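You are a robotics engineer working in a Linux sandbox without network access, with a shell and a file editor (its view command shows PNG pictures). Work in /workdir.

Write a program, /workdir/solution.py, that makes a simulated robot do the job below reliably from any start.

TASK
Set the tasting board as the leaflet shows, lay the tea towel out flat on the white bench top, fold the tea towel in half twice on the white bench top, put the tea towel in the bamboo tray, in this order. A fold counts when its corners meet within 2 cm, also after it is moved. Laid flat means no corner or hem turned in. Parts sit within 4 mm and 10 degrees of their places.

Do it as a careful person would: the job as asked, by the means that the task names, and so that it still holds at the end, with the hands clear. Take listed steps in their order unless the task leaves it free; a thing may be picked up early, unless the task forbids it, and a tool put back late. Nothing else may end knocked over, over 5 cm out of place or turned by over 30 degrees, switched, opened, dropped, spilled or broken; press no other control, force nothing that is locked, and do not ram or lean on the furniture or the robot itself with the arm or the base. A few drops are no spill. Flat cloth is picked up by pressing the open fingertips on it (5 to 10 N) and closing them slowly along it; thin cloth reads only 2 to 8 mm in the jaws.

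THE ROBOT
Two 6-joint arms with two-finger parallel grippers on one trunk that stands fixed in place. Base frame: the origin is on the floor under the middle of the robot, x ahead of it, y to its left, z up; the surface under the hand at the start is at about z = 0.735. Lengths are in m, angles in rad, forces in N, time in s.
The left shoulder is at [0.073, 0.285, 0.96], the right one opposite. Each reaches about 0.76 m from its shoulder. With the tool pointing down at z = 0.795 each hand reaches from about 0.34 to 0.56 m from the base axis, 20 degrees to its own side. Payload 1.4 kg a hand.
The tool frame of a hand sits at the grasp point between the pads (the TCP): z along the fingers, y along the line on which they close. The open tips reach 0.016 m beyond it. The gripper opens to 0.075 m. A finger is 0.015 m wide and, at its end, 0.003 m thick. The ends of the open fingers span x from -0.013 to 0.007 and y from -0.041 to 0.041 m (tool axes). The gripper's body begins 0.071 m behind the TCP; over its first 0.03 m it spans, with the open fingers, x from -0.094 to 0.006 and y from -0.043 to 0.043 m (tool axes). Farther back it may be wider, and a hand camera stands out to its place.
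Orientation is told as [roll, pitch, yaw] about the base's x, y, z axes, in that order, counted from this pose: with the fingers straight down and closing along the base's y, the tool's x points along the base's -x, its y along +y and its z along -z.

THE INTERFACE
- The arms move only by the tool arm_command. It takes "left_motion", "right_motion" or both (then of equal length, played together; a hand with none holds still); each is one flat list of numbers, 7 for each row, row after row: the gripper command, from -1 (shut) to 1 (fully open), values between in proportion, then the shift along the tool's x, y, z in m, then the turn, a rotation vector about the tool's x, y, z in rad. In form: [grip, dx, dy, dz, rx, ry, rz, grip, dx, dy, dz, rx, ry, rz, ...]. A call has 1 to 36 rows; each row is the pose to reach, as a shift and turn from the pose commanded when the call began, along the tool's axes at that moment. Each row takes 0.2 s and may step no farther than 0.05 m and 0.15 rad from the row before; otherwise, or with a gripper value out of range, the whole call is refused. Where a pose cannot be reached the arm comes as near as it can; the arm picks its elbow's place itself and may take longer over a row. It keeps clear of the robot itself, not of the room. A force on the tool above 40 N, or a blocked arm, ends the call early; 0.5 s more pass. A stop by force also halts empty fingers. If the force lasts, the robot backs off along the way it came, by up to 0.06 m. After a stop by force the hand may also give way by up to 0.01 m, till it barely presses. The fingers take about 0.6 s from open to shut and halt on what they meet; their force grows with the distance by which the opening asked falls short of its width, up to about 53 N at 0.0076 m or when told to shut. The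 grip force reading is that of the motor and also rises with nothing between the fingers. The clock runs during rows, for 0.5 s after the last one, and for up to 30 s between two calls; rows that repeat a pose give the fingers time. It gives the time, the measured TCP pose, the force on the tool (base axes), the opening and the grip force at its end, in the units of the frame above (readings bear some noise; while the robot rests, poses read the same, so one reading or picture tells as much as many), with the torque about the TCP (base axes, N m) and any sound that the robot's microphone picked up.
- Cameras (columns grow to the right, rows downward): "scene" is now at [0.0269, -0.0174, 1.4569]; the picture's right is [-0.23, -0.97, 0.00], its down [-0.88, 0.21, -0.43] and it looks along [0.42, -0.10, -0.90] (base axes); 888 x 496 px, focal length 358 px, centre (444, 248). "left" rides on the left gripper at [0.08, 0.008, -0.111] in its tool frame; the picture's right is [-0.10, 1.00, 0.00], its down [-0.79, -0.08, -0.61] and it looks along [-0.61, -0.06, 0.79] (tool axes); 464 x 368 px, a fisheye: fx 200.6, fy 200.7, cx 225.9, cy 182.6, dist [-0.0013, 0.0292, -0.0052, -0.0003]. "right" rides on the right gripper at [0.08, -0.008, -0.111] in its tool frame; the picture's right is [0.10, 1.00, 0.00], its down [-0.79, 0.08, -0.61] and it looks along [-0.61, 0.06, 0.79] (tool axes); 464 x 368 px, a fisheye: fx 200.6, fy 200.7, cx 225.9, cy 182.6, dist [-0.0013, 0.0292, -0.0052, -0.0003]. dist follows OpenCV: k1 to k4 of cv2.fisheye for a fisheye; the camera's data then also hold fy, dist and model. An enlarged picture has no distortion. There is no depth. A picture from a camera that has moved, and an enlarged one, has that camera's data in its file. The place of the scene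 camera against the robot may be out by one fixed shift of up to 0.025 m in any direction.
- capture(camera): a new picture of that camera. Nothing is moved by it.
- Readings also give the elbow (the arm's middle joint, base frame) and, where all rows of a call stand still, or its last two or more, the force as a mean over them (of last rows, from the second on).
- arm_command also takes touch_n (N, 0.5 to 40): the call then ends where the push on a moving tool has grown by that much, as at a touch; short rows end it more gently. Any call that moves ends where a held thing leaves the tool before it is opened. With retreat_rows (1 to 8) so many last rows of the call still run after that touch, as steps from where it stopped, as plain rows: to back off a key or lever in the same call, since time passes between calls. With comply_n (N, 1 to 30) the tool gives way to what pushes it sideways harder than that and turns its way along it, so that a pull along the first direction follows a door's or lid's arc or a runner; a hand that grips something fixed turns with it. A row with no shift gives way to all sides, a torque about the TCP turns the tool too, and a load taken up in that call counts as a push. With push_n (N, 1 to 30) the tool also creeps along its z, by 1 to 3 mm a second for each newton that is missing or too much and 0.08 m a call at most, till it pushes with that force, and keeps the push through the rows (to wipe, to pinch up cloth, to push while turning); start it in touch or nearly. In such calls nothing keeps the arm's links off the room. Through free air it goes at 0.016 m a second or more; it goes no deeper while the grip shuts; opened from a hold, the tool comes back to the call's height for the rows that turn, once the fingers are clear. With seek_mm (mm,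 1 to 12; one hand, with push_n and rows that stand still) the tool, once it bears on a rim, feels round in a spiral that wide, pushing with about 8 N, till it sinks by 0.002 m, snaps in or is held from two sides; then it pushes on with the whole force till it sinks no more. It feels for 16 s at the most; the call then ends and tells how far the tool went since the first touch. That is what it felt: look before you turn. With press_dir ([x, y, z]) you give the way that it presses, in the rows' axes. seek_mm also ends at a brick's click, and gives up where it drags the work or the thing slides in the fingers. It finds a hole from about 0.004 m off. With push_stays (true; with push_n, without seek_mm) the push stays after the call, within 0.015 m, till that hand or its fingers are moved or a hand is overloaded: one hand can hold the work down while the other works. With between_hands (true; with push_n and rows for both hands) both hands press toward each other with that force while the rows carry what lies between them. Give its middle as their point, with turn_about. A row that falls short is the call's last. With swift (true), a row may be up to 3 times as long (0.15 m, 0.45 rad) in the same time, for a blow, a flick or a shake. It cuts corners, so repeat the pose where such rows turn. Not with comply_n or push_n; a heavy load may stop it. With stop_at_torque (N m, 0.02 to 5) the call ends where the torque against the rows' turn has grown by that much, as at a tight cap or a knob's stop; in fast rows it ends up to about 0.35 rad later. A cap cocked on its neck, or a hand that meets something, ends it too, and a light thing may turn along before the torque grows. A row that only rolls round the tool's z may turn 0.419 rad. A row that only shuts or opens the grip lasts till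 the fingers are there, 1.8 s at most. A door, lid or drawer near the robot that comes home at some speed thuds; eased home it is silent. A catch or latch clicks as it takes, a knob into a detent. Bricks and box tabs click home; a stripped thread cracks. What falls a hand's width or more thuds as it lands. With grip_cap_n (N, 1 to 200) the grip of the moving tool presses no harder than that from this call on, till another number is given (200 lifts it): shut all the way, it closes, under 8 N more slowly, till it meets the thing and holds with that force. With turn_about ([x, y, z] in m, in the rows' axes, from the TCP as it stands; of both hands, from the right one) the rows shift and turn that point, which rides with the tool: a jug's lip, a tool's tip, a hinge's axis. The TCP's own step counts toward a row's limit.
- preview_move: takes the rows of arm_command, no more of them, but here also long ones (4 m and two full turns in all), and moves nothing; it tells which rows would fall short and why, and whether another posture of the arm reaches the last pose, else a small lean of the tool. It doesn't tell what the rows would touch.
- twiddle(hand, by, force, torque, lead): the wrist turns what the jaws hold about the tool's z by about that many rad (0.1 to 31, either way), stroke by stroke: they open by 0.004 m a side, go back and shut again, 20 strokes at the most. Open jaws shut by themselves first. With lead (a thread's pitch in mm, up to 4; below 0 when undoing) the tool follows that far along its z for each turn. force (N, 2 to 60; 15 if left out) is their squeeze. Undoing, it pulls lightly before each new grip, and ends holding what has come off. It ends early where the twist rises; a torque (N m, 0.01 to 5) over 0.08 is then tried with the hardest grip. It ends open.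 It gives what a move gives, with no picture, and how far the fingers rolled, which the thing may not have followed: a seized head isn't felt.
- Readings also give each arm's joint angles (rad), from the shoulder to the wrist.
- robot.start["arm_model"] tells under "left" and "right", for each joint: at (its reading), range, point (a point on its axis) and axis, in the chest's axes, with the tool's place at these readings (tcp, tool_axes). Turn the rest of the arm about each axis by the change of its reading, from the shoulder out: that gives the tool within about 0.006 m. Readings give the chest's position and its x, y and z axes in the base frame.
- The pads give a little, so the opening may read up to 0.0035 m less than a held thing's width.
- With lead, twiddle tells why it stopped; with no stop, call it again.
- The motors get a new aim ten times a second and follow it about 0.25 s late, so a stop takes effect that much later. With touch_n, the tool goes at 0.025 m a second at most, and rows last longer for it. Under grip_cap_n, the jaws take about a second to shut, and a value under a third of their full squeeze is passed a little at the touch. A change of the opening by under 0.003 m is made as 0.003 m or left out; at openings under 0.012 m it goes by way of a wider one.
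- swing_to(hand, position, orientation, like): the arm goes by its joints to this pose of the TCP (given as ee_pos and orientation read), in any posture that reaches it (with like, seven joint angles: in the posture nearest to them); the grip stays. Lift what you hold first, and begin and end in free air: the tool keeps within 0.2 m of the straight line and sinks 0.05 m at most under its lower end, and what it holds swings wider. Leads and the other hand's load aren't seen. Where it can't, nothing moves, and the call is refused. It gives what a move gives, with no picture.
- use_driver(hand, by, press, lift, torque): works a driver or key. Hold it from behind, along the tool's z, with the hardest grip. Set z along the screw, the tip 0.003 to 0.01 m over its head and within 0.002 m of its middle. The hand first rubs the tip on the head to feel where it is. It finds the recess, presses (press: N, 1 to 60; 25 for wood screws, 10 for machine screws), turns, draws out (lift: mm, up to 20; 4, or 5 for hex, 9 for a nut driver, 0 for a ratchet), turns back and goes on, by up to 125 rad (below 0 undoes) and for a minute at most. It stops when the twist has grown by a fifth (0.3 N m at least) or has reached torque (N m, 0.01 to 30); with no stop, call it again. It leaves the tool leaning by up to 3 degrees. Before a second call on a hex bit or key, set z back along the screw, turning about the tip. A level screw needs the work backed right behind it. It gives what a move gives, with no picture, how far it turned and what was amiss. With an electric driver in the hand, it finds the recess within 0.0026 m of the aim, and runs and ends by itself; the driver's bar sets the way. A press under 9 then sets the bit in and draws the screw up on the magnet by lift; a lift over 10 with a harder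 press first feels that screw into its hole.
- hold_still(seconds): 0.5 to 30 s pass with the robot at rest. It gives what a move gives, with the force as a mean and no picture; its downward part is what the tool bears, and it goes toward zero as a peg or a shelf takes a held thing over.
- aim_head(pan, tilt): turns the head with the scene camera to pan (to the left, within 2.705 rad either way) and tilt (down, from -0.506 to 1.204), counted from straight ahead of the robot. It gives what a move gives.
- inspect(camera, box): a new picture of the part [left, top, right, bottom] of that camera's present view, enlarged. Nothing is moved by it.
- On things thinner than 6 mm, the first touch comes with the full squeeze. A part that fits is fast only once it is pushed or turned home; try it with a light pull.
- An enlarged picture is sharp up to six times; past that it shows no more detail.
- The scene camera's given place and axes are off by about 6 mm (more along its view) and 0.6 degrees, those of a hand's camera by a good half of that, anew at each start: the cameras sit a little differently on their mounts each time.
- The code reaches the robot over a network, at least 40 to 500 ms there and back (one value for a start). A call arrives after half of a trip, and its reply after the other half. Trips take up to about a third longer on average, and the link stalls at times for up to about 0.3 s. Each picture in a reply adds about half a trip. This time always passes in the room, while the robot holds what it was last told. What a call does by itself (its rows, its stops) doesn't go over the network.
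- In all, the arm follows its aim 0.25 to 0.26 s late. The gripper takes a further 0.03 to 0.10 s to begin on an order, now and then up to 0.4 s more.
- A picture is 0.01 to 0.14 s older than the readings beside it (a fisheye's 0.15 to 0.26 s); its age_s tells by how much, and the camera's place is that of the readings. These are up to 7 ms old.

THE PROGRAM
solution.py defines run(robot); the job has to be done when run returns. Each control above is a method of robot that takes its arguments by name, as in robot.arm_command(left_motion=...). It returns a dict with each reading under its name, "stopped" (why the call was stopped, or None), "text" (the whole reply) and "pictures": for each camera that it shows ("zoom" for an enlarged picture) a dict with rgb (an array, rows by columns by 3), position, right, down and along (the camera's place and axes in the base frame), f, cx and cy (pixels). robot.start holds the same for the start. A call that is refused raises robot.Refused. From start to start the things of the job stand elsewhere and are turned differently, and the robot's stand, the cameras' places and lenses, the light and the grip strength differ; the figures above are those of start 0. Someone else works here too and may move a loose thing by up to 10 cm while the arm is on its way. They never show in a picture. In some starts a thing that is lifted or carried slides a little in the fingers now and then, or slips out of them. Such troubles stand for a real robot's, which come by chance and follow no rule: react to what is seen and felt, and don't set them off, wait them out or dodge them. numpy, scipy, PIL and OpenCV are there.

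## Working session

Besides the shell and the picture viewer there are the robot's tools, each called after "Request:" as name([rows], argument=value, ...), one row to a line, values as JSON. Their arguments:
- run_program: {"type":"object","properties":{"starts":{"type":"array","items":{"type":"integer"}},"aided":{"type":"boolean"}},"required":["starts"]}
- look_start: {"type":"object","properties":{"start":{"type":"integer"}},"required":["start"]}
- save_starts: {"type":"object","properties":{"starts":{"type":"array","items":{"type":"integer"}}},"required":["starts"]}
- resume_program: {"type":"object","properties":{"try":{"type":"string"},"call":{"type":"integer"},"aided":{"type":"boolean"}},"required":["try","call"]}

Start 0 reads:
clock: 0.0
left_ee_pos: [0.2744, -0.0033, 0.9547]
left_orientation: [-0.005, -0.012, -0.005]
left_contact_force: [-0.7, 0.4, -0.3]
left_moment: [0.0, 0.0, -0.01]
left_gripper_width: 0.075
left_finger_force: 0.1
left_joint angles: [0.867, 0.487, 0.0, 1.316, 1.326, 1.576, 0.862]
left_elbow: [0.1531, 0.1909, 1.1929]
right_ee_pos: [0.1947, -0.5288, 0.9789]
right_orientation: [-0.007, -0.002, -0.005]
right_contact_force: [0.1, 0.6, 0.3]
right_moment: [-0.02, 0.0, 0.04]
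right_gripper_width: 0.075
right_finger_force: 0.1
right_joint angles: [-0.906, 0.065, 0.0, 1.763, 1.307, 1.574, -0.901]
right_elbow: [0.083, -0.3291, 1.2231]
chest position: [-0.0, -0.0, 0.96]
chest axes: [[1.0, -0.0002, 0.0], [0.0002, 1.0, 0.0], [0.0, 0.0, 1.0]]
head pan, tilt: [-0.234, 1.122]
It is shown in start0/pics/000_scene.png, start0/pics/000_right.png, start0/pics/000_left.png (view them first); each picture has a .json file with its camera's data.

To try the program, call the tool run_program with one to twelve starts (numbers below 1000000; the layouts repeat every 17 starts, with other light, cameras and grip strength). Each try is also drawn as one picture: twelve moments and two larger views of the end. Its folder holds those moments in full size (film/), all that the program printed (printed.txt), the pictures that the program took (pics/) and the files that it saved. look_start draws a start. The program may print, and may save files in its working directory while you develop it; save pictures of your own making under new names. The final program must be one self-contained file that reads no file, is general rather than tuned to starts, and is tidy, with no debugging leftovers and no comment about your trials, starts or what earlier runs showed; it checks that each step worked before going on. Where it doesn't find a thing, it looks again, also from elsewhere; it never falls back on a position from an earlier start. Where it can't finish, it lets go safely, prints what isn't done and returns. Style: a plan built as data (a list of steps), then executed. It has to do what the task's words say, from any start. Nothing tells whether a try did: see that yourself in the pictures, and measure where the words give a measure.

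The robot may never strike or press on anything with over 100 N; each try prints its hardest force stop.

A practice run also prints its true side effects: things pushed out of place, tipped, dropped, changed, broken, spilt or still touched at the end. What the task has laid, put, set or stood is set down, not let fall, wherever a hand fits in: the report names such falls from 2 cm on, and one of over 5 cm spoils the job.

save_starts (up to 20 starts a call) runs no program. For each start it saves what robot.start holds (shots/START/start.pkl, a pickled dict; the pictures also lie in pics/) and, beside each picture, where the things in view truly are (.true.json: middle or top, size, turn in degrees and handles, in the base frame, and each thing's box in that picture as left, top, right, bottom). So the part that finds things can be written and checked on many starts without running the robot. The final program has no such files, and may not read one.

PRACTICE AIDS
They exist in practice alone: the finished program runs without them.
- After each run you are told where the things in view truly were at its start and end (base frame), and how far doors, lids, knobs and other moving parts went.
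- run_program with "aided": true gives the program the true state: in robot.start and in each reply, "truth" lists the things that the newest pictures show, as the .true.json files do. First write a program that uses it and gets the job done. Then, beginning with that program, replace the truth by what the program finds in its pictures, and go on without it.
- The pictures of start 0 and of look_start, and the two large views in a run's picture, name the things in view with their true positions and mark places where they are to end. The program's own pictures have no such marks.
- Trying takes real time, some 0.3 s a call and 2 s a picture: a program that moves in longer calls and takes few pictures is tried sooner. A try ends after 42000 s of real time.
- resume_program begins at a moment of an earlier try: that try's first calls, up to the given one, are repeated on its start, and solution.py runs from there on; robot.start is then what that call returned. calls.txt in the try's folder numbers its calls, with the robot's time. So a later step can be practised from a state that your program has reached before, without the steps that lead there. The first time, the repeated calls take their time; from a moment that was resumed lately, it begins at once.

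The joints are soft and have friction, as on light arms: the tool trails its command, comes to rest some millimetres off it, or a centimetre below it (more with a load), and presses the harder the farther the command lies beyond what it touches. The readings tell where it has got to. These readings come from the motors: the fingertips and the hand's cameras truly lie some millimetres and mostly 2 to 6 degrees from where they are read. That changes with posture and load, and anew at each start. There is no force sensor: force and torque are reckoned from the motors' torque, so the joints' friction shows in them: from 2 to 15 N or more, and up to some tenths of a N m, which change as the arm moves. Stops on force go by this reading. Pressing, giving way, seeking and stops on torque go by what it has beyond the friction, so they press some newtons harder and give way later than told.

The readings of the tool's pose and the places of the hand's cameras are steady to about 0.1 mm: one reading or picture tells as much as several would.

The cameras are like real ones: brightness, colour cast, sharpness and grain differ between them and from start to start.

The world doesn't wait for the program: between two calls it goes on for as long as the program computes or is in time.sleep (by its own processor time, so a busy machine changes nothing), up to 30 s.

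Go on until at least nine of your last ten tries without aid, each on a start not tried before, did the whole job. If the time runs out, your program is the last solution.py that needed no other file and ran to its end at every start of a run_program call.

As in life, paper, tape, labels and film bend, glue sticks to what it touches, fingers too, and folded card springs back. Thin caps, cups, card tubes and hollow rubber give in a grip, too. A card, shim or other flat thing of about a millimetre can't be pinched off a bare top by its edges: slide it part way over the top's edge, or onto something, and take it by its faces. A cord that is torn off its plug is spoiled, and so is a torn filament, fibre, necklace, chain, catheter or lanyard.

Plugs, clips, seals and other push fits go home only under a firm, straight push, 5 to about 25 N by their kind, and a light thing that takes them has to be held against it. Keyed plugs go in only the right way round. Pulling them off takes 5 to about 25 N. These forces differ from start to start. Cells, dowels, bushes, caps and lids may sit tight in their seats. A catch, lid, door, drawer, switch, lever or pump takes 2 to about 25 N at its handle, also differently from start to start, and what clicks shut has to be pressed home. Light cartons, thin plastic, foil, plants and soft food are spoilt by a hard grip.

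```bash
cd /workdir; ls -laR . | head -50; cat start0/pics/*.json
```

```text
.:
total 16
drwxr-xr-x  4 agent agent 4096 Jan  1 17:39 .
drwxr-xr-x 22 root  root  4096 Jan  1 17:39 ..
drwxr-xr-x  2 agent agent 4096 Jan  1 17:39 pics
drwxr-xr-x  3 agent agent 4096 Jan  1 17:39 start0

./pics:
total 8
drwxr-xr-x 2 agent agent 4096 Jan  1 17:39 .
drwxr-xr-x 4 agent agent 4096 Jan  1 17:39 ..

./start0:
total 12
drwxr-xr-x 3 agent agent 4096 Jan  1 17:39 .
drwxr-xr-x 4 agent agent 4096 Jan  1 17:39 ..
drwxr-xr-x 2 agent agent 4096 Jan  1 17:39 pics

./start0/pics:
total 1196
drwxr-xr-x 2 agent agent   4096 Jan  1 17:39 .
drwxr-xr-x 3 agent agent   4096 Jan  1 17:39 ..
-rw-r--r-- 1 agent agent    273 Jan  1  1970 000_left.json
-rw-r--r-- 1 agent agent 219494 Jan  1  1970 000_left.png
-rw-r--r-- 1 agent agent    276 Jan  1  1970 000_right.json
-rw-r--r-- 1 agent agent 238628 Jan  1  1970 000_right.png
-rw-r--r-- 1 agent agent    199 Jan  1  1970 000_scene.json
-rw-r--r-- 1 agent agent 739567 Jan  1  1970 000_scene.png
{"position": [0.1933, 0.0062, 1.065], "right": [0.1045, 0.9945, -0.0038], "down": [0.779, -0.0794, 0.622], "along": [0.6183, -0.068, -0.783], "f": 200.6, "cx": 225.9, "cy": 182.6, "fy": 200.7, "dist": [-0.0013, 0.0292, -0.0052, -0.0003], "model": "fisheye", "age_s": 0.177}{"position": [0.1141, -0.5356, 1.0887], "right": [-0.092, 0.9958, -0.006], "down": [0.7867, 0.0764, 0.6126], "along": [0.6105, 0.0517, -0.7904], "f": 200.6, "cx": 225.9, "cy": 182.6, "fy": 200.7, "dist": [-0.0013, 0.0292, -0.0052, -0.0003], "model": "fisheye", "age_s": 0.237}{"position": [0.0269, -0.0174, 1.4569], "right": [-0.2318, -0.9728, 0.0], "down": [-0.8765, 0.2089, -0.4337], "along": [0.4219, -0.1005, -0.901], "f": 358.4, "cx": 444.0, "cy": 248.0, "age_s": 0.041}
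```

View /workdir/start0/pics/000_scene.png

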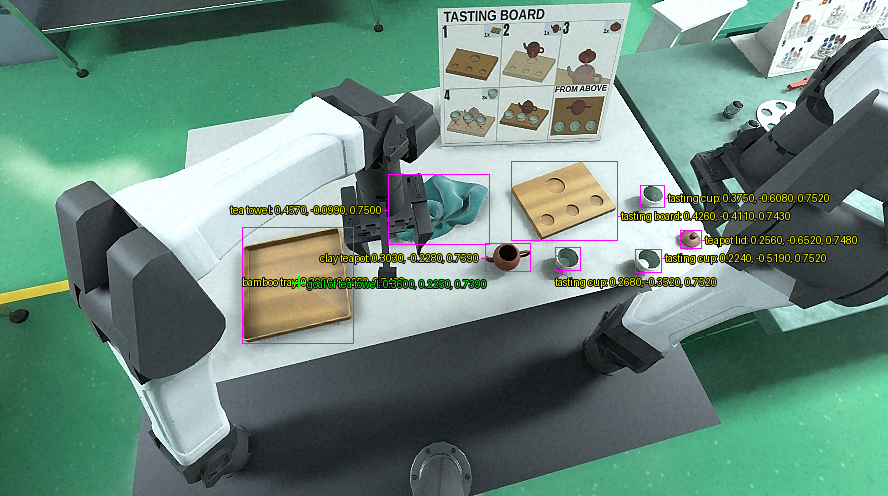

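View /workdir/start0/pics/000_right.png

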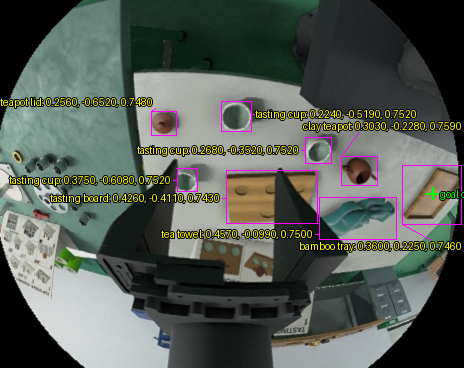

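View /workdir/start0/pics/000_left.png

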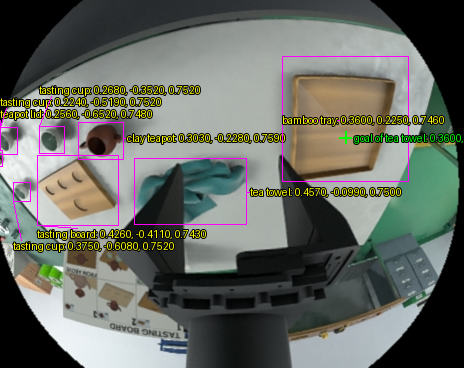

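Request:
save_starts(starts=[0,1,2,3,4,5,6,7,8,9,10,11,12,13,14,15,16])

```text
shots/0: start.pkl, pics/000_scene.true.json, pics/000_right.true.json, pics/000_left.true.json
shots/1: start.pkl, pics/000_scene.true.json, pics/000_right.true.json, pics/000_left.true.json
shots/2: start.pkl, pics/000_scene.true.json, pics/000_right.true.json, pics/000_left.true.json
shots/3: start.pkl, pics/000_scene.true.json, pics/000_right.true.json, pics/000_left.true.json
shots/4: start.pkl, pics/000_scene.true.json, pics/000_right.true.json, pics/000_left.true.json
shots/5: start.pkl, pics/000_scene.true.json, pics/000_right.true.json, pics/000_left.true.json
shots/6: start.pkl, pics/000_scene.true.json, pics/000_right.true.json, pics/000_left.true.json
shots/7: start.pkl, pics/000_scene.true.json, pics/000_right.true.json, pics/000_left.true.json
shots/8: start.pkl, pics/000_scene.true.json, pics/000_right.true.json, pics/000_left.true.json
shots/9: start.pkl, pics/000_scene.true.json, pics/000_right.true.json, pics/000_left.true.json
shots/10: start.pkl, pics/000_scene.true.json, pics/000_right.true.json, pics/000_left.true.json
shots/11: start.pkl, pics/000_scene.true.json, pics/000_right.true.json, pics/000_left.true.json
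shots/12: start.pkl, pics/000_scene.true.json, pics/000_right.true.json, pics/000_left.true.json
shots/13: start.pkl, pics/000_scene.true.json, pics/000_right.true.json, pics/000_left.true.json
shots/14: start.pkl, pics/000_scene.true.json, pics/000_right.true.json, pics/000_left.true.json
shots/15: start.pkl, pics/000_scene.true.json, pics/000_right.true.json, pics/000_left.true.json
shots/16: start.pkl, pics/000_scene.true.json, pics/000_right.true.json, pics/000_left.true.json
```

```bash
cd /workdir; nproc; free -g; python3 -V; python3 -c "import numpy, scipy, cv2, PIL; print(numpy.__version__, scipy.__version__, cv2.__version__, PIL.__version__)"; pip list 2>/dev/null | head -50
```

```text
2
               total        used        free      shared  buff/cache   available
Mem:               3           0           3           0           0           3
Swap:              0           0           0
Python 3.13.15
2.3.5 1.16.1 4.12.0 12.3.0
```

```bash
cd /workdir; ls shots/0 shots/0/pics; cat shots/0/pics/000_scene.true.json; python3 -c "
import pickle
d=pickle.load(open('shots/0/start.pkl','rb'))
for k,v in d.items():
    if k=='pictures':
        for c,p in v.items(): print(c,{a:(b if a!='rgb' else b.shape) for a,b in p.items()})
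    else: print(k,':',v)
"
```

```text
shots/0:
pics
start.pkl

shots/0/pics:
000_left.json
000_left.png
000_left.true.json
000_right.json
000_right.png
000_right.true.json
000_scene.json
000_scene.png
000_scene.true.json
{"time_s": 0.0, "things": [{"name": "tasting board", "centre": [0.426, -0.411, 0.743], "size": [0.2, 0.15, 0.016], "yaw": -80.0, "tilt": 0, "foot_top_z": [0.735, 0.751], "box": [511, 161, 617, 240]}, {"name": "clay teapot", "centre": [0.303, -0.228, 0.759], "size": [0.104, 0.058, 0.048], "yaw": -94.0, "tilt": 0, "foot_top_z": [0.735, 0.783], "box": [485, 243, 530, 271]}, {"name": "teapot lid", "centre": [0.256, -0.652, 0.748], "size": [0.044, 0.044, 0.027], "yaw": 47.0, "tilt": 0, "foot_top_z": [0.735, 0.762], "box": [680, 230, 701, 248]}, {"name": "tasting cup", "centre": [0.224, -0.519, 0.752], "size": [0.05, 0.05, 0.035], "yaw": -142.0, "tilt": 0, "foot_top_z": [0.735, 0.77], "box": [635, 249, 661, 272]}, {"name": "tasting cup", "centre": [0.268, -0.352, 0.752], "size": [0.05, 0.05, 0.035], "yaw": -75.0, "tilt": 0, "foot_top_z": [0.735, 0.77], "box": [555, 247, 580, 270]}, {"name": "tasting cup", "centre": [0.375, -0.608, 0.752], "size": [0.05, 0.05, 0.035], "yaw": 158.0, "tilt": 0, "foot_top_z": [0.735, 0.77], "box": [640, 185, 664, 207]}, {"name": "tea towel", "centre": [0.457, -0.099, 0.75], "corners": [[0.522, -0.215, 0.74], [0.465, 0.023, 0.736], [0.423, 0.022, 0.741], [0.473, -0.235, 0.746]], "top_z": 0.779, "own_corners": [[0.465, 0.023, 0.736], [0.414, -0.08, 0.736], [0.498, -0.199, 0.736], [0.527, -0.047, 0.736]], "lies_open": 0.32, "box": [388, 174, 489, 244]}, {"name": "white bench top", "top": [0.52, -0.11, 0.735], "size": [1.16, 0.68], "yaw": -90.0}, {"name": "bamboo tray", "top": [0.36, 0.225, 0.739], "size": [0.2, 0.2], "yaw": -90.0},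 {"name": "bamboo tray", "centre": [0.36, 0.225, 0.746], "size": [0.215, 0.215, 0.022], "yaw": -90.0, "tilt": 0, "foot_top_z": [0.735, 0.757], "box": [242, 227, 353, 343]}]}stopped : None
text : clock: 0.0
left_ee_pos: [0.2744, -0.0033, 0.9547]
left_orientation: [-0.005, -0.012, -0.005]
left_contact_force: [-0.7, 0.4, -0.3]
left_moment: [0.0, 0.0, -0.01]
left_gripper_width: 0.075
left_finger_force: 0.1
left_joint angles: [0.867, 0.487, 0.0, 1.316, 1.326, 1.576, 0.862]
left_elbow: [0.1531, 0.1909, 1.1929]
right_ee_pos: [0.1947, -0.5288, 0.9789]
right_orientation: [-0.007, -0.002, -0.005]
right_contact_force: [0.1, 0.6, 0.3]
right_moment: [-0.02, 0.0, 0.04]
right_gripper_width: 0.075
right_finger_force: 0.1
right_joint angles: [-0.906, 0.065, 0.0, 1.763, 1.307, 1.574, -0.901]
right_elbow: [0.083, -0.3291, 1.2231]
chest position: [-0.0, -0.0, 0.96]
chest axes: [[1.0, -0.0002, 0.0], [0.0002, 1.0, 0.0], [0.0, 0.0, 1.0]]
head pan, tilt: [-0.234, 1.122]
clock : 0.0
left_ee_pos : [0.2744, -0.0033, 0.9547]
left_orientation : [-0.005, -0.012, -0.005]
left_contact_force : [-0.7, 0.4, -0.3]
left_moment : [0.0, 0.0, -0.01]
left_gripper_width : 0.075
left_finger_force : 0.1
left_joint angles : [0.867, 0.487, 0.0, 1.316, 1.326, 1.576, 0.862]
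left_elbow : [0.1531, 0.1909, 1.1929]
right_ee_pos : [0.1947, -0.5288, 0.9789]
right_orientation : [-0.007, -0.002, -0.005]
right_contact_force : [0.1, 0.6, 0.3]
right_moment : [-0.02, 0.0, 0.04]
right_gripper_width : 0.075
right_finger_force : 0.1
right_joint angles : [-0.906, 0.065, 0.0, 1.763, 1.307, 1.574, -0.901]
right_elbow : [0.083, -0.3291, 1.2231]
chest position : [-0.0, -0.0, 0.96]
chest axes : [[1.0, -0.0002, 0.0], [0.0002, 1.0, 0.0], [0.0, 0.0, 1.0]]
head pan, tilt : [-0.234, 1.122]
scene {'position': array([ 0.0269, -0.0174,  1.4569]), 'right': array([-0.2318, -0.9728,  0.    ]), 'down': array([-0.8765,  0.2089, -0.4337]), 'along': array([ 0.4219, -0.1005, -0.901 ]), 'f': 358.4, 'cx': 444.0, 'cy': 248.0, 'age_s': 0.041, 'rgb': (496, 888, 3)}
right {'position': array([ 0.1141, -0.5356,  1.0887]), 'right': array([-0.092 ,  0.9958, -0.006 ]), 'down': array([0.7867, 0.0764, 0.6126]), 'along': array([ 0.6105,  0.0517, -0.7904]), 'f': 200.6, 'cx': 225.9, 'cy': 182.6, 'fy': 200.7, 'dist': array([-0.0013,  0.0292, -0.0052, -0.0003]), 'model': 'fisheye', 'age_s': 0.237, 'rgb': (368, 464, 3)}
left {'position': array([0.1933, 0.0062, 1.065 ]), 'right': array([ 0.1045,  0.9945, -0.0038]), 'down': array([ 0.779 , -0.0794,  0.622 ]), 'along': array([ 0.6183, -0.068 , -0.783 ]), 'f': 200.6, 'cx': 225.9, 'cy': 182.6, 'fy': 200.7, 'dist': array([-0.0013,  0.0292, -0.0052, -0.0003]), 'model': 'fisheye', 'age_s': 0.177, 'rgb': (368, 464, 3)}
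arm_model : {'left': {'at': [0.86725, 0.48677, 0.0, 1.31545, 1.32715, 1.57656, 0.86149], 'range': [[-2.58309, 3.01942], [-1.53589, 2.05949], [0.0, 0.0], [0.03491, 3.05433], [-1.53589, 1.53589], [0.03491, 3.10669], [-2.05949, 2.05949]], 'point': [[0.06, 0.3, -0.0409], [0.0729, 0.2847, 0.0], [0.0729, 0.2847, 0.0], [0.1528, 0.1906, 0.2333], [0.316, -0.0018, 0.2356], [0.3421, -0.0326, 0.1621], [0.317, -0.0027, 0.1263]], 'axis': [[0.0, 0.0, -1.0], [0.7626, 0.6469, 0.0], [0.0, 0.0, 0.0], [0.7626, 0.6469, 0.0], [0.7626, 0.6469, 0.0], [0.6468, -0.7625, 0.0124], [-0.0124, 0.0057, 0.9999]], 'slides': [False, False, False, False, False, False, False], 'tcp': [0.2746, -0.0032, -0.0053], 'tool_axes': [[-0.9999, 0.0058, -0.0125], [0.0059, 1.0, -0.0057], [0.0124, -0.0057, -0.9999]]}, 'right': {'at': [-0.906, 0.0644, 0.0, 1.76366, 1.30778, 1.57359, -0.90146], 'range': [[-2.58309, 3.01942], [-1.53589, 2.05949], [0.0, 0.0], [0.03491, 3.05433], [-1.53589, 1.53589], [0.03491, 3.10669], [-2.05949, 2.05949]], 'point': [[0.06, -0.3, -0.0409], [0.0724, -0.3157, 0.0], [0.0724, -0.3157, 0.0], [0.0828, -0.3291, 0.2635], [0.2384, -0.5276, 0.2592], [0.263, -0.559, 0.1854], [0.2387, -0.5282, 0.1499]], 'axis': [[0.0, 0.0, 1.0], [0.7871, 0.6169, 0.0], [0.0, 0.0, 0.0], [0.7871, 0.6169, 0.0], [0.7871, 0.6169, 0.0], [-0.6168, 0.7871, -0.0058], [0.0014, -0.0063, -1.0]], 'slides': [False, False, False, False, False, False, False], 'tcp': [0.1949, -0.5288, 0.0188], 'tool_axes': [[-1.0, 0.0047, -0.0014], [0.0047, 1.0, -0.0062], [0.0014, -0.0063, -1.0]]}}
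```

```bash
cd /workdir; python3 -c "
import json,pickle
for s in range(17):
    d=pickle.load(open(f'shots/{s}/start.pkl','rb'))
    print('---',s,d['left_ee_pos'],d['right_ee_pos'],d['head pan, tilt'],d['chest position'],d['chest axes'][0], d['pictures']['scene']['position'], d['pictures']['scene']['f'])
    seen={}
    for c in ['scene','left','right']:
        for t in json.load(open(f'shots/{s}/pics/000_{c}.true.json'))['things']:
            t.pop('box',None)
            seen[json.dumps(t)]=t
    for t in seen.values():
        print('  ',t['name'],t.get('centre',t.get('top')),t.get('size'),t.get('yaw'),t.get('tilt'),t.get('lies_open',''),t.get('top_z',''))
"
```

```text
--- 0 [0.2744, -0.0033, 0.9547] [0.1947, -0.5288, 0.9789] [-0.234, 1.122] [-0.0, -0.0, 0.96] [1.0, -0.0002, 0.0] [ 0.0269 -0.0174  1.4569] 358.4
   tasting board [0.426, -0.411, 0.743] [0.2, 0.15, 0.016] -80.0 0  
   clay teapot [0.303, -0.228, 0.759] [0.104, 0.058, 0.048] -94.0 0  
   teapot lid [0.256, -0.652, 0.748] [0.044, 0.044, 0.027] 47.0 0  
   tasting cup [0.224, -0.519, 0.752] [0.05, 0.05, 0.035] -142.0 0  
   tasting cup [0.268, -0.352, 0.752] [0.05, 0.05, 0.035] -75.0 0  
   tasting cup [0.375, -0.608, 0.752] [0.05, 0.05, 0.035] 158.0 0  
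   tea towel [0.457, -0.099, 0.75] None None None 0.32 0.779
   white bench top [0.52, -0.11, 0.735] [1.16, 0.68] -90.0 None  
   bamboo tray [0.36, 0.225, 0.739] [0.2, 0.2] -90.0 None  
   bamboo tray [0.36, 0.225, 0.746] [0.215, 0.215, 0.022] -90.0 0  
--- 1 [0.2738, -0.005, 0.956] [0.3125, -0.2407, 1.009] [-0.054, 1.052] [0.0002, -0.0001, 0.9599] [1.0, -0.0002, 0.0] [ 0.0356 -0.0044  1.4625] 362.2
   tasting board [0.475, -0.365, 0.743] [0.2, 0.15, 0.016] -85.0 0  
   clay teapot [0.29, -0.153, 0.759] [0.104, 0.058, 0.048] 73.0 0  
   teapot lid [0.228, -0.459, 0.748] [0.044, 0.044, 0.027] -110.0 0  
   tasting cup [0.267, -0.269, 0.752] [0.05, 0.05, 0.035] -103.0 0  
   tasting cup [0.339, -0.586, 0.752] [0.05, 0.05, 0.035] 37.0 0  
   tasting cup [0.316, -0.412, 0.752] [0.05, 0.05, 0.035] 160.0 0  
   tea towel [0.433, -0.137, 0.75] None None None 0.33 0.782
   white bench top [0.52, -0.11, 0.735] [1.16, 0.68] -90.0 None  
   bamboo tray [0.36, 0.225, 0.739] [0.2, 0.2] -90.0 None  
   bamboo tray [0.36, 0.225, 0.746] [0.215, 0.215, 0.022] -90.0 0  
--- 2 [0.31, 0.1189, 0.9526] [0.2611, -0.4688, 1.0121] [-0.01, 0.956] [0.0001, -0.0001, 0.9599] [1.0, -0.0002, 0.0] [ 4.4100e-02 -1.0000e-03  1.4707e+00] 394.7
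   tasting board [0.577, -0.36, 0.743] [0.2, 0.15, 0.016] -93.0 0  
   clay teapot [0.409, -0.286, 0.759] [0.104, 0.058, 0.048] -109.0 0  
   teapot lid [0.44, -0.147, 0.748] [0.044, 0.044, 0.027] -139.0 0  
   tasting cup [0.323, -0.537, 0.752] [0.05, 0.05, 0.035] 159.0 0  
   tasting cup [0.362, -0.068, 0.752] [0.05, 0.05, 0.035] 98.0 0  
   tasting cup [0.331, -0.423, 0.752] [0.05, 0.05, 0.035] 111.0 0  
   tea towel [0.494, 0.007, 0.749] None None None 0.31 0.778
   white bench top [0.62, -0.01, 0.735] [1.16, 0.68] -90.0 None  
   bamboo tray [0.46, 0.325, 0.739] [0.2, 0.2] -90.0 None  
   bamboo tray [0.46, 0.325, 0.746] [0.215, 0.215, 0.022] -90.0 0  
--- 3 [0.3571, 0.1708, 0.9534] [0.3266, -0.5243, 0.9542] [0.145, 0.915] [0.0, 0.0001, 0.96] [1.0, -0.0002, 0.0] [0.0466 0.0134 1.4746] 297.9
   tasting board [0.556, -0.256, 0.743] [0.2, 0.15, 0.016] -97.0 0  
   clay teapot [0.399, -0.103, 0.759] [0.104, 0.058, 0.048] -90.0 0  
   teapot lid [0.383, -0.39, 0.748] [0.044, 0.044, 0.027] -79.0 0  
   tasting cup [0.397, -0.281, 0.752] [0.05, 0.05, 0.035] -70.0 0  
   tasting cup [0.313, -0.231, 0.752] [0.05, 0.05, 0.035] -104.0 0  
   tasting cup [0.338, -0.504, 0.752] [0.05, 0.05, 0.035] 117.0 0  
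   tea towel [0.555, 0.071, 0.749] None None None 0.35 0.783
   white bench top [0.62, 0.04, 0.735] [1.16, 0.68] -90.0 None  
   bamboo tray [0.46, 0.375, 0.739] [0.2, 0.2] -90.0 None  
   bamboo tray [0.46, 0.375, 0.746] [0.215, 0.215, 0.022] -90.0 0  
   dosing cup [0.47, -0.8, 0.754] [0.037, 0.037, 0.038] -90.0 0  
   dosing cup [0.54, -0.81, 0.754] [0.037, 0.037, 0.038] -90.0 0  
   dosing cup [0.465, -0.87, 0.754] [0.037, 0.037, 0.038] -90.0 0  
   dosing cup [0.61, -0.81, 0.754] [0.037, 0.037, 0.038] -90.0 0  
--- 4 [0.2662, 0.0694, 0.9747] [0.2452, -0.4831, 0.9962] [-0.113, 1.173] [-0.0001, 0.0001, 0.9601] [1.0, -0.0002, 0.0] [ 0.0235 -0.0079  1.4533] 301.1
   tasting board [0.51, -0.305, 0.743] [0.2, 0.15, 0.016] -103.0 0  
   clay teapot [0.367, -0.268, 0.759] [0.104, 0.058, 0.048] -95.0 0  
   teapot lid [0.352, -0.449, 0.748] [0.044, 0.044, 0.027] -165.0 0  
   tasting cup [0.278, -0.165, 0.752] [0.05, 0.05, 0.035] 171.0 0  
   tasting cup [0.276, -0.255, 0.752] [0.05, 0.05, 0.035] -40.0 0  
   tasting cup [0.267, -0.462, 0.752] [0.05, 0.05, 0.035] -27.0 0  
   tea towel [0.461, -0.006, 0.75] None None None 0.31 0.785
   white bench top [0.57, -0.01, 0.735] [1.16, 0.68] -90.0 None  
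   bamboo tray [0.41, 0.325, 0.739] [0.2, 0.2] -90.0 None  
   bamboo tray [0.41, 0.325, 0.746] [0.215, 0.215, 0.022] -90.0 0  
--- 5 [0.2494, 0.1094, 1.0216] [0.2696, -0.4492, 0.9836] [-0.021, 1.091] [-0.0002, 0.0001, 0.9602] [1.0, -0.0002, 0.0] [ 0.032  -0.0017  1.4594] 346.5
   tasting board [0.454, -0.219, 0.743] [0.2, 0.15, 0.016] -92.0 0  
   clay teapot [0.318, -0.077, 0.759] [0.104, 0.058, 0.048] 92.0 0  
   teapot lid [0.326, -0.301, 0.748] [0.044, 0.044, 0.027] -109.0 0  
   tasting cup [0.21, -0.14, 0.752] [0.05, 0.05, 0.035] -38.0 0  
   tasting cup [0.381, -0.417, 0.752] [0.05, 0.05, 0.035] 83.0 0  
   tasting cup [0.228, -0.303, 0.752] [0.05, 0.05, 0.035] -11.0 0  
   tea towel [0.467, 0.081, 0.751] None None None 0.3 0.783
   white bench top [0.52, 0.09, 0.735] [1.16, 0.68] -90.0 None  
   bamboo tray [0.36, 0.425, 0.739] [0.2, 0.2] -90.0 None  
   dosing cup [0.37, -0.75, 0.754] [0.037, 0.037, 0.038] -90.0 0  
   dosing cup [0.44, -0.76, 0.754] [0.037, 0.037, 0.038] -90.0 0  
   bamboo tray [0.36, 0.425, 0.746] [0.215, 0.215, 0.022] -90.0 0  
--- 6 [0.2685, 0.0472, 0.9541] [0.2834, -0.5682, 0.9543] [-0.157, 1.065] [-0.0, 0.0001, 0.9599] [1.0, -0.0002, 0.0] [ 0.0334 -0.0126  1.4613] 307.5
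   tasting board [0.563, -0.323, 0.743] [0.2, 0.15, 0.016] -97.0 0  
   clay teapot [0.423, -0.266, 0.759] [0.104, 0.058, 0.048] -94.0 0  
   teapot lid [0.359, -0.389, 0.748] [0.044, 0.044, 0.027] -101.0 0  
   tasting cup [0.399, -0.083, 0.752] [0.05, 0.05, 0.035] -21.0 0  
   tasting cup [0.474, -0.497, 0.752] [0.05, 0.05, 0.035] 151.0 0  
   tasting cup [0.323, -0.502, 0.752] [0.05, 0.05, 0.035] -160.0 0  
   tea towel [0.54, -0.087, 0.751] None None None 0.31 0.781
   white bench top [0.62, -0.06, 0.735] [1.16, 0.68] -90.0 None  
   bamboo tray [0.46, 0.275, 0.739] [0.2, 0.2] -90.0 None  
   bamboo tray [0.46, 0.275, 0.746] [0.215, 0.215, 0.022] -90.0 0  
   dosing cup [0.47, -0.9, 0.754] [0.037, 0.037, 0.038] -90.0 0  
--- 7 [0.2694, 0.0528, 0.9981] [0.2746, -0.1897, 1.021] [-0.091, 1.086] [-0.0, -0.0, 0.96] [1.0, -0.0002, 0.0] [ 0.0321 -0.0071  1.4597] 359.2
   tasting board [0.464, -0.47, 0.743] [0.2, 0.15, 0.016] -76.0 0  
   clay teapot [0.354, -0.272, 0.759] [0.104, 0.058, 0.048] -110.0 0  
   teapot lid [0.306, -0.45, 0.748] [0.044, 0.044, 0.027] 131.0 0  
   tasting cup [0.225, -0.311, 0.752] [0.05, 0.05, 0.035] 73.0 0  
   tasting cup [0.226, -0.413, 0.752] [0.05, 0.05, 0.035] -117.0 0  
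   tasting cup [0.227, -0.514, 0.752] [0.05, 0.05, 0.035] -15.0 0  
   tea towel [0.388, -0.131, 0.75] None None None 0.33 0.785
   white bench top [0.52, -0.06, 0.735] [1.16, 0.68] -90.0 None  
   bamboo tray [0.36, 0.275, 0.739] [0.2, 0.2] -90.0 None  
   bamboo tray [0.36, 0.275, 0.746] [0.215, 0.215, 0.022] -90.0 0  
--- 8 [0.2702, 0.2892, 1.0126] [0.3158, -0.347, 0.9482] [0.553, 1.107] [-0.0003, -0.0001, 0.9599] [1.0, 0.0, 0.0] [0.0191 0.0401 1.4581] 365.7
   tasting board [0.62, 0.11, 0.743] [0.2, 0.15, 0.016] -58.0 0  
   clay teapot [0.519, -0.022, 0.759] [0.104, 0.058, 0.048] 124.0 0  
   teapot lid [0.42, 0.125, 0.748] [0.044, 0.044, 0.027] -44.0 0  
   tasting cup [0.316, 0.131, 0.752] [0.05, 0.05, 0.035] -54.0 0  
   tasting cup [0.521, -0.156, 0.752] [0.05, 0.05, 0.035] -31.0 0  
   tasting cup [0.638, -0.141, 0.752] [0.05, 0.05, 0.035] 149.0 0  
   tea towel [0.447, 0.288, 0.749] None None None 0.32 0.776
   white bench top [0.445, 0.361, 0.735] [1.16, 0.68] -45.0 None  
   bamboo tray [0.095, 0.484, 0.746] [0.215, 0.215, 0.022] -45.0 0  
--- 9 [0.3172, 0.0888, 0.9532] [0.2802, -0.5737, 0.954] [-0.206, 1.157] [-0.0001, 0.0, 0.96] [1.0, -0.0002, 0.0] [ 0.024  -0.0146  1.4544] 330.6
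   tasting board [0.511, -0.416, 0.743] [0.2, 0.15, 0.016] -90.0 0  
   clay teapot [0.342, -0.342, 0.759] [0.104, 0.058, 0.048] 160.0 0  
   teapot lid [0.354, -0.444, 0.748] [0.044, 0.044, 0.027] -91.0 0  
   tasting cup [0.337, -0.575, 0.752] [0.05, 0.05, 0.035] -89.0 0  
   tasting cup [0.309, -0.197, 0.752] [0.05, 0.05, 0.035] 34.0 0  
   tasting cup [0.272, -0.455, 0.752] [0.05, 0.05, 0.035] -127.0 0  
   tea towel [0.492, -0.01, 0.75] None None None 0.31 0.786
   white bench top [0.57, -0.06, 0.735] [1.16, 0.68] -90.0 None  
   bamboo tray [0.41, 0.275, 0.739] [0.2, 0.2] -90.0 None  
   bamboo tray [0.41, 0.275, 0.746] [0.215, 0.215, 0.022] -90.0 0  
   dosing cup [0.42, -0.9, 0.754] [0.037, 0.037, 0.038] -90.0 0  
   dosing cup [0.49, -0.91, 0.754] [0.037, 0.037, 0.038] -90.0 0  
--- 10 [0.3098, 0.1229, 0.9547] [0.2575, -0.4718, 1.0084] [0.037, 1.014] [-0.0002, 0.0, 0.9601] [1.0, -0.0002, 0.0] [0.0391 0.0031 1.4656] 377.3
   tasting board [0.477, -0.236, 0.743] [0.2, 0.15, 0.016] -99.0 0  
   clay teapot [0.327, -0.193, 0.759] [0.104, 0.058, 0.048] -92.0 0  
   teapot lid [0.239, -0.316, 0.748] [0.044, 0.044, 0.027] 21.0 0  
   tasting cup [0.242, -0.056, 0.752] [0.05, 0.05, 0.035] 104.0 0  
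   tasting cup [0.327, -0.492, 0.752] [0.05, 0.05, 0.035] -169.0 0  
   tasting cup [0.228, -0.466, 0.752] [0.05, 0.05, 0.035] 19.0 0  
   tea towel [0.439, 0.057, 0.751] None None None 0.3 0.795
   white bench top [0.52, 0.04, 0.735] [1.16, 0.68] -90.0 None  
   bamboo tray [0.36, 0.375, 0.739] [0.2, 0.2] -90.0 None  
   bamboo tray [0.36, 0.375, 0.746] [0.215, 0.215, 0.022] -90.0 0  
   dosing cup [0.37, -0.8, 0.754] [0.037, 0.037, 0.038] -90.0 0  
--- 11 [0.3065, 0.1273, 0.9539] [0.3436, -0.1936, 0.9534] [-0.065, 0.991] [-0.0001, 0.0001, 0.9599] [1.0, -0.0002, 0.0] [ 0.0408 -0.0056  1.4675] 378.2
   tasting board [0.561, -0.282, 0.743] [0.2, 0.15, 0.016] 75.0 0  
   clay teapot [0.396, -0.295, 0.759] [0.104, 0.058, 0.048] -88.0 0  
   teapot lid [0.477, -0.469, 0.748] [0.044, 0.044, 0.027] -117.0 0  
   tasting cup [0.311, -0.306, 0.752] [0.05, 0.05, 0.035] 6.0 0  
   tasting cup [0.36, -0.142, 0.752] [0.05, 0.05, 0.035] 50.0 0  
   tasting cup [0.314, -0.404, 0.752] [0.05, 0.05, 0.035] 152.0 0  
   tea towel [0.496, 0.007, 0.751] None None None 0.3 0.779
   white bench top [0.62, -0.01, 0.735] [1.16, 0.68] -90.0 None  
   bamboo tray [0.46, 0.325, 0.739] [0.2, 0.2] -90.0 None  
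   bamboo tray [0.46, 0.325, 0.746] [0.215, 0.215, 0.022] -90.0 0  
--- 12 [0.2691, 0.0429, 0.9552] [0.3227, -0.2651, 0.9823] [-0.113, 1.08] [0.0, -0.0, 0.9601] [1.0, 0.0, 0.0] [ 0.0324 -0.0089  1.4601] 383.3
   tasting board [0.466, -0.392, 0.743] [0.2, 0.15, 0.016] -95.0 0  
   clay teapot [0.318, -0.397, 0.759] [0.104, 0.058, 0.048] -105.0 0  
   teapot lid [0.228, -0.42, 0.748] [0.044, 0.044, 0.027] -41.0 0  
   tasting cup [0.294, -0.249, 0.752] [0.05, 0.05, 0.035] -87.0 0  
   tasting cup [0.256, -0.523, 0.752] [0.05, 0.05, 0.035] -70.0 0  
   tasting cup [0.333, -0.171, 0.752] [0.05, 0.05, 0.035] -93.0 0  
   tea towel [0.457, -0.053, 0.75] None None None 0.28 0.787
   white bench top [0.52, -0.06, 0.735] [1.16, 0.68] -90.0 None  
   bamboo tray [0.36, 0.275, 0.739] [0.2, 0.2] -90.0 None  
   bamboo tray [0.36, 0.275, 0.746] [0.215, 0.215, 0.022] -90.0 0  
   leaflet [0.733, -0.359, 0.868] [0.42, 0.193, 0.265] -93.0 0  
--- 13 [0.3208, 0.0921, 0.9537] [0.2367, -0.4926, 1.0049] [0.215, 0.969] [-0.0, -0.0, 0.9601] [1.0, -0.0002, 0.0] [0.0411 0.0189 1.4696] 327.3
   tasting board [0.572, -0.409, 0.743] [0.2, 0.15, 0.016] -86.0 0  
   clay teapot [0.427, -0.34, 0.759] [0.104, 0.058, 0.048] -73.0 0  
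   teapot lid [0.442, -0.463, 0.748] [0.044, 0.044, 0.027] -80.0 0  
   tasting cup [0.347, -0.443, 0.752] [0.05, 0.05, 0.035] 82.0 0  
   tasting cup [0.413, -0.109, 0.752] [0.05, 0.05, 0.035] 161.0 0  
   tasting cup [0.429, -0.556, 0.752] [0.05, 0.05, 0.035] -171.0 0  
   tea towel [0.486, -0.088, 0.75] None None None 0.31 0.788
   white bench top [0.62, -0.06, 0.735] [1.16, 0.68] -90.0 None  
   bamboo tray [0.46, 0.275, 0.739] [0.2, 0.2] -90.0 None  
   bamboo tray [0.46, 0.275, 0.746] [0.215, 0.215, 0.022] -90.0 0  
--- 14 [0.2681, 0.0541, 0.954] [0.2826, -0.1756, 1.0134] [-0.005, 1.012] [0.0001, 0.0001, 0.96] [1.0, -0.0002, 0.0] [ 3.9300e-02 -5.0000e-04  1.4657e+00] 361.8
   tasting board [0.514, -0.411, 0.743] [0.2, 0.15, 0.016] -87.0 0  
   clay teapot [0.366, -0.133, 0.759] [0.104, 0.058, 0.048] 106.0 0  
   teapot lid [0.382, -0.469, 0.748] [0.044, 0.044, 0.027] -164.0 0  
   tasting cup [0.366, -0.242, 0.752] [0.05, 0.05, 0.035] -98.0 0  
   tasting cup [0.279, -0.293, 0.752] [0.05, 0.05, 0.035] 46.0 0  
   tasting cup [0.383, -0.358, 0.752] [0.05, 0.05, 0.035] 170.0 0  
   tea towel [0.512, -0.002, 0.751] None None None 0.29 0.784
   white bench top [0.57, -0.01, 0.735] [1.16, 0.68] -90.0 None  
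   bamboo tray [0.41, 0.325, 0.739] [0.2, 0.2] -90.0 None  
   bamboo tray [0.41, 0.325, 0.746] [0.215, 0.215, 0.022] -90.0 0  
--- 15 [0.2673, 0.0656, 0.9967] [0.2792, -0.1843, 1.0124] [-0.084, 0.869] [-0.0, 0.0001, 0.9601] [1.0, -0.0002, 0.0] [ 0.0507 -0.0082  1.4788] 307.2
   tasting board [0.502, -0.309, 0.743] [0.2, 0.15, 0.016] -81.0 0  
   clay teapot [0.351, -0.274, 0.759] [0.104, 0.058, 0.048] -94.0 0  
   teapot lid [0.484, -0.516, 0.748] [0.044, 0.044, 0.027] 110.0 0  
   tasting cup [0.357, -0.09, 0.752] [0.05, 0.05, 0.035] 56.0 0  
   tasting cup [0.262, -0.293, 0.752] [0.05, 0.05, 0.035] -41.0 0  
   tasting cup [0.343, -0.388, 0.752] [0.05, 0.05, 0.035] -80.0 0  
   tea towel [0.411, 0.036, 0.751] None None None 0.25 0.786
   white bench top [0.57, -0.01, 0.735] [1.16, 0.68] -90.0 None  
   bamboo tray [0.41, 0.325, 0.739] [0.2, 0.2] -90.0 None  
   bamboo tray [0.41, 0.325, 0.746] [0.215, 0.215, 0.022] -90.0 0  
--- 16 [0.3236, 0.0787, 0.9537] [0.3525, -0.1765, 0.9534] [0.028, 1.014] [0.0, -0.0001, 0.96] [1.0, -0.0002, 0.0] [0.039  0.0024 1.4655] 342.2
   tasting board [0.452, -0.4, 0.743] [0.2, 0.15, 0.016] -78.0 0  
   clay teapot [0.449, -0.223, 0.759] [0.104, 0.058, 0.048] -156.0 0  
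   teapot lid [0.289, -0.421, 0.748] [0.044, 0.044, 0.027] 96.0 0  
   tasting cup [0.29, -0.345, 0.752] [0.05, 0.05, 0.035] 76.0 0  
   tasting cup [0.331, -0.065, 0.752] [0.05, 0.05, 0.035] 4.0 0  
   tasting cup [0.312, -0.242, 0.752] [0.05, 0.05, 0.035] -174.0 0  
   tea towel [0.437, 0.017, 0.75] None None None 0.34 0.783
   white bench top [0.57, -0.01, 0.735] [1.16, 0.68] -90.0 None  
   bamboo tray [0.41, 0.325, 0.739] [0.2, 0.2] -90.0 None  
   bamboo tray [0.41, 0.325, 0.746] [0.215, 0.215, 0.022] -90.0 0  
   leaflet [0.743, -0.266, 0.868] [0.42, 0.193, 0.265] -103.0 0  
```

```bash
cd /workdir; python3 -c "
import cv2,numpy as np
ims=[cv2.imread(f'shots/{s}/pics/000_scene.png') for s in range(17)]
for k in range(3):
    sub=ims[k*6:k*6+6]
    while len(sub)<6: sub.append(np.zeros_like(ims[0]))
    m=np.vstack([np.hstack(sub[i:i+2]) for i in (0,2,4)])
    cv2.imwrite(f'pics/m{k}.png',m)
"
```

```text
(no output)
```

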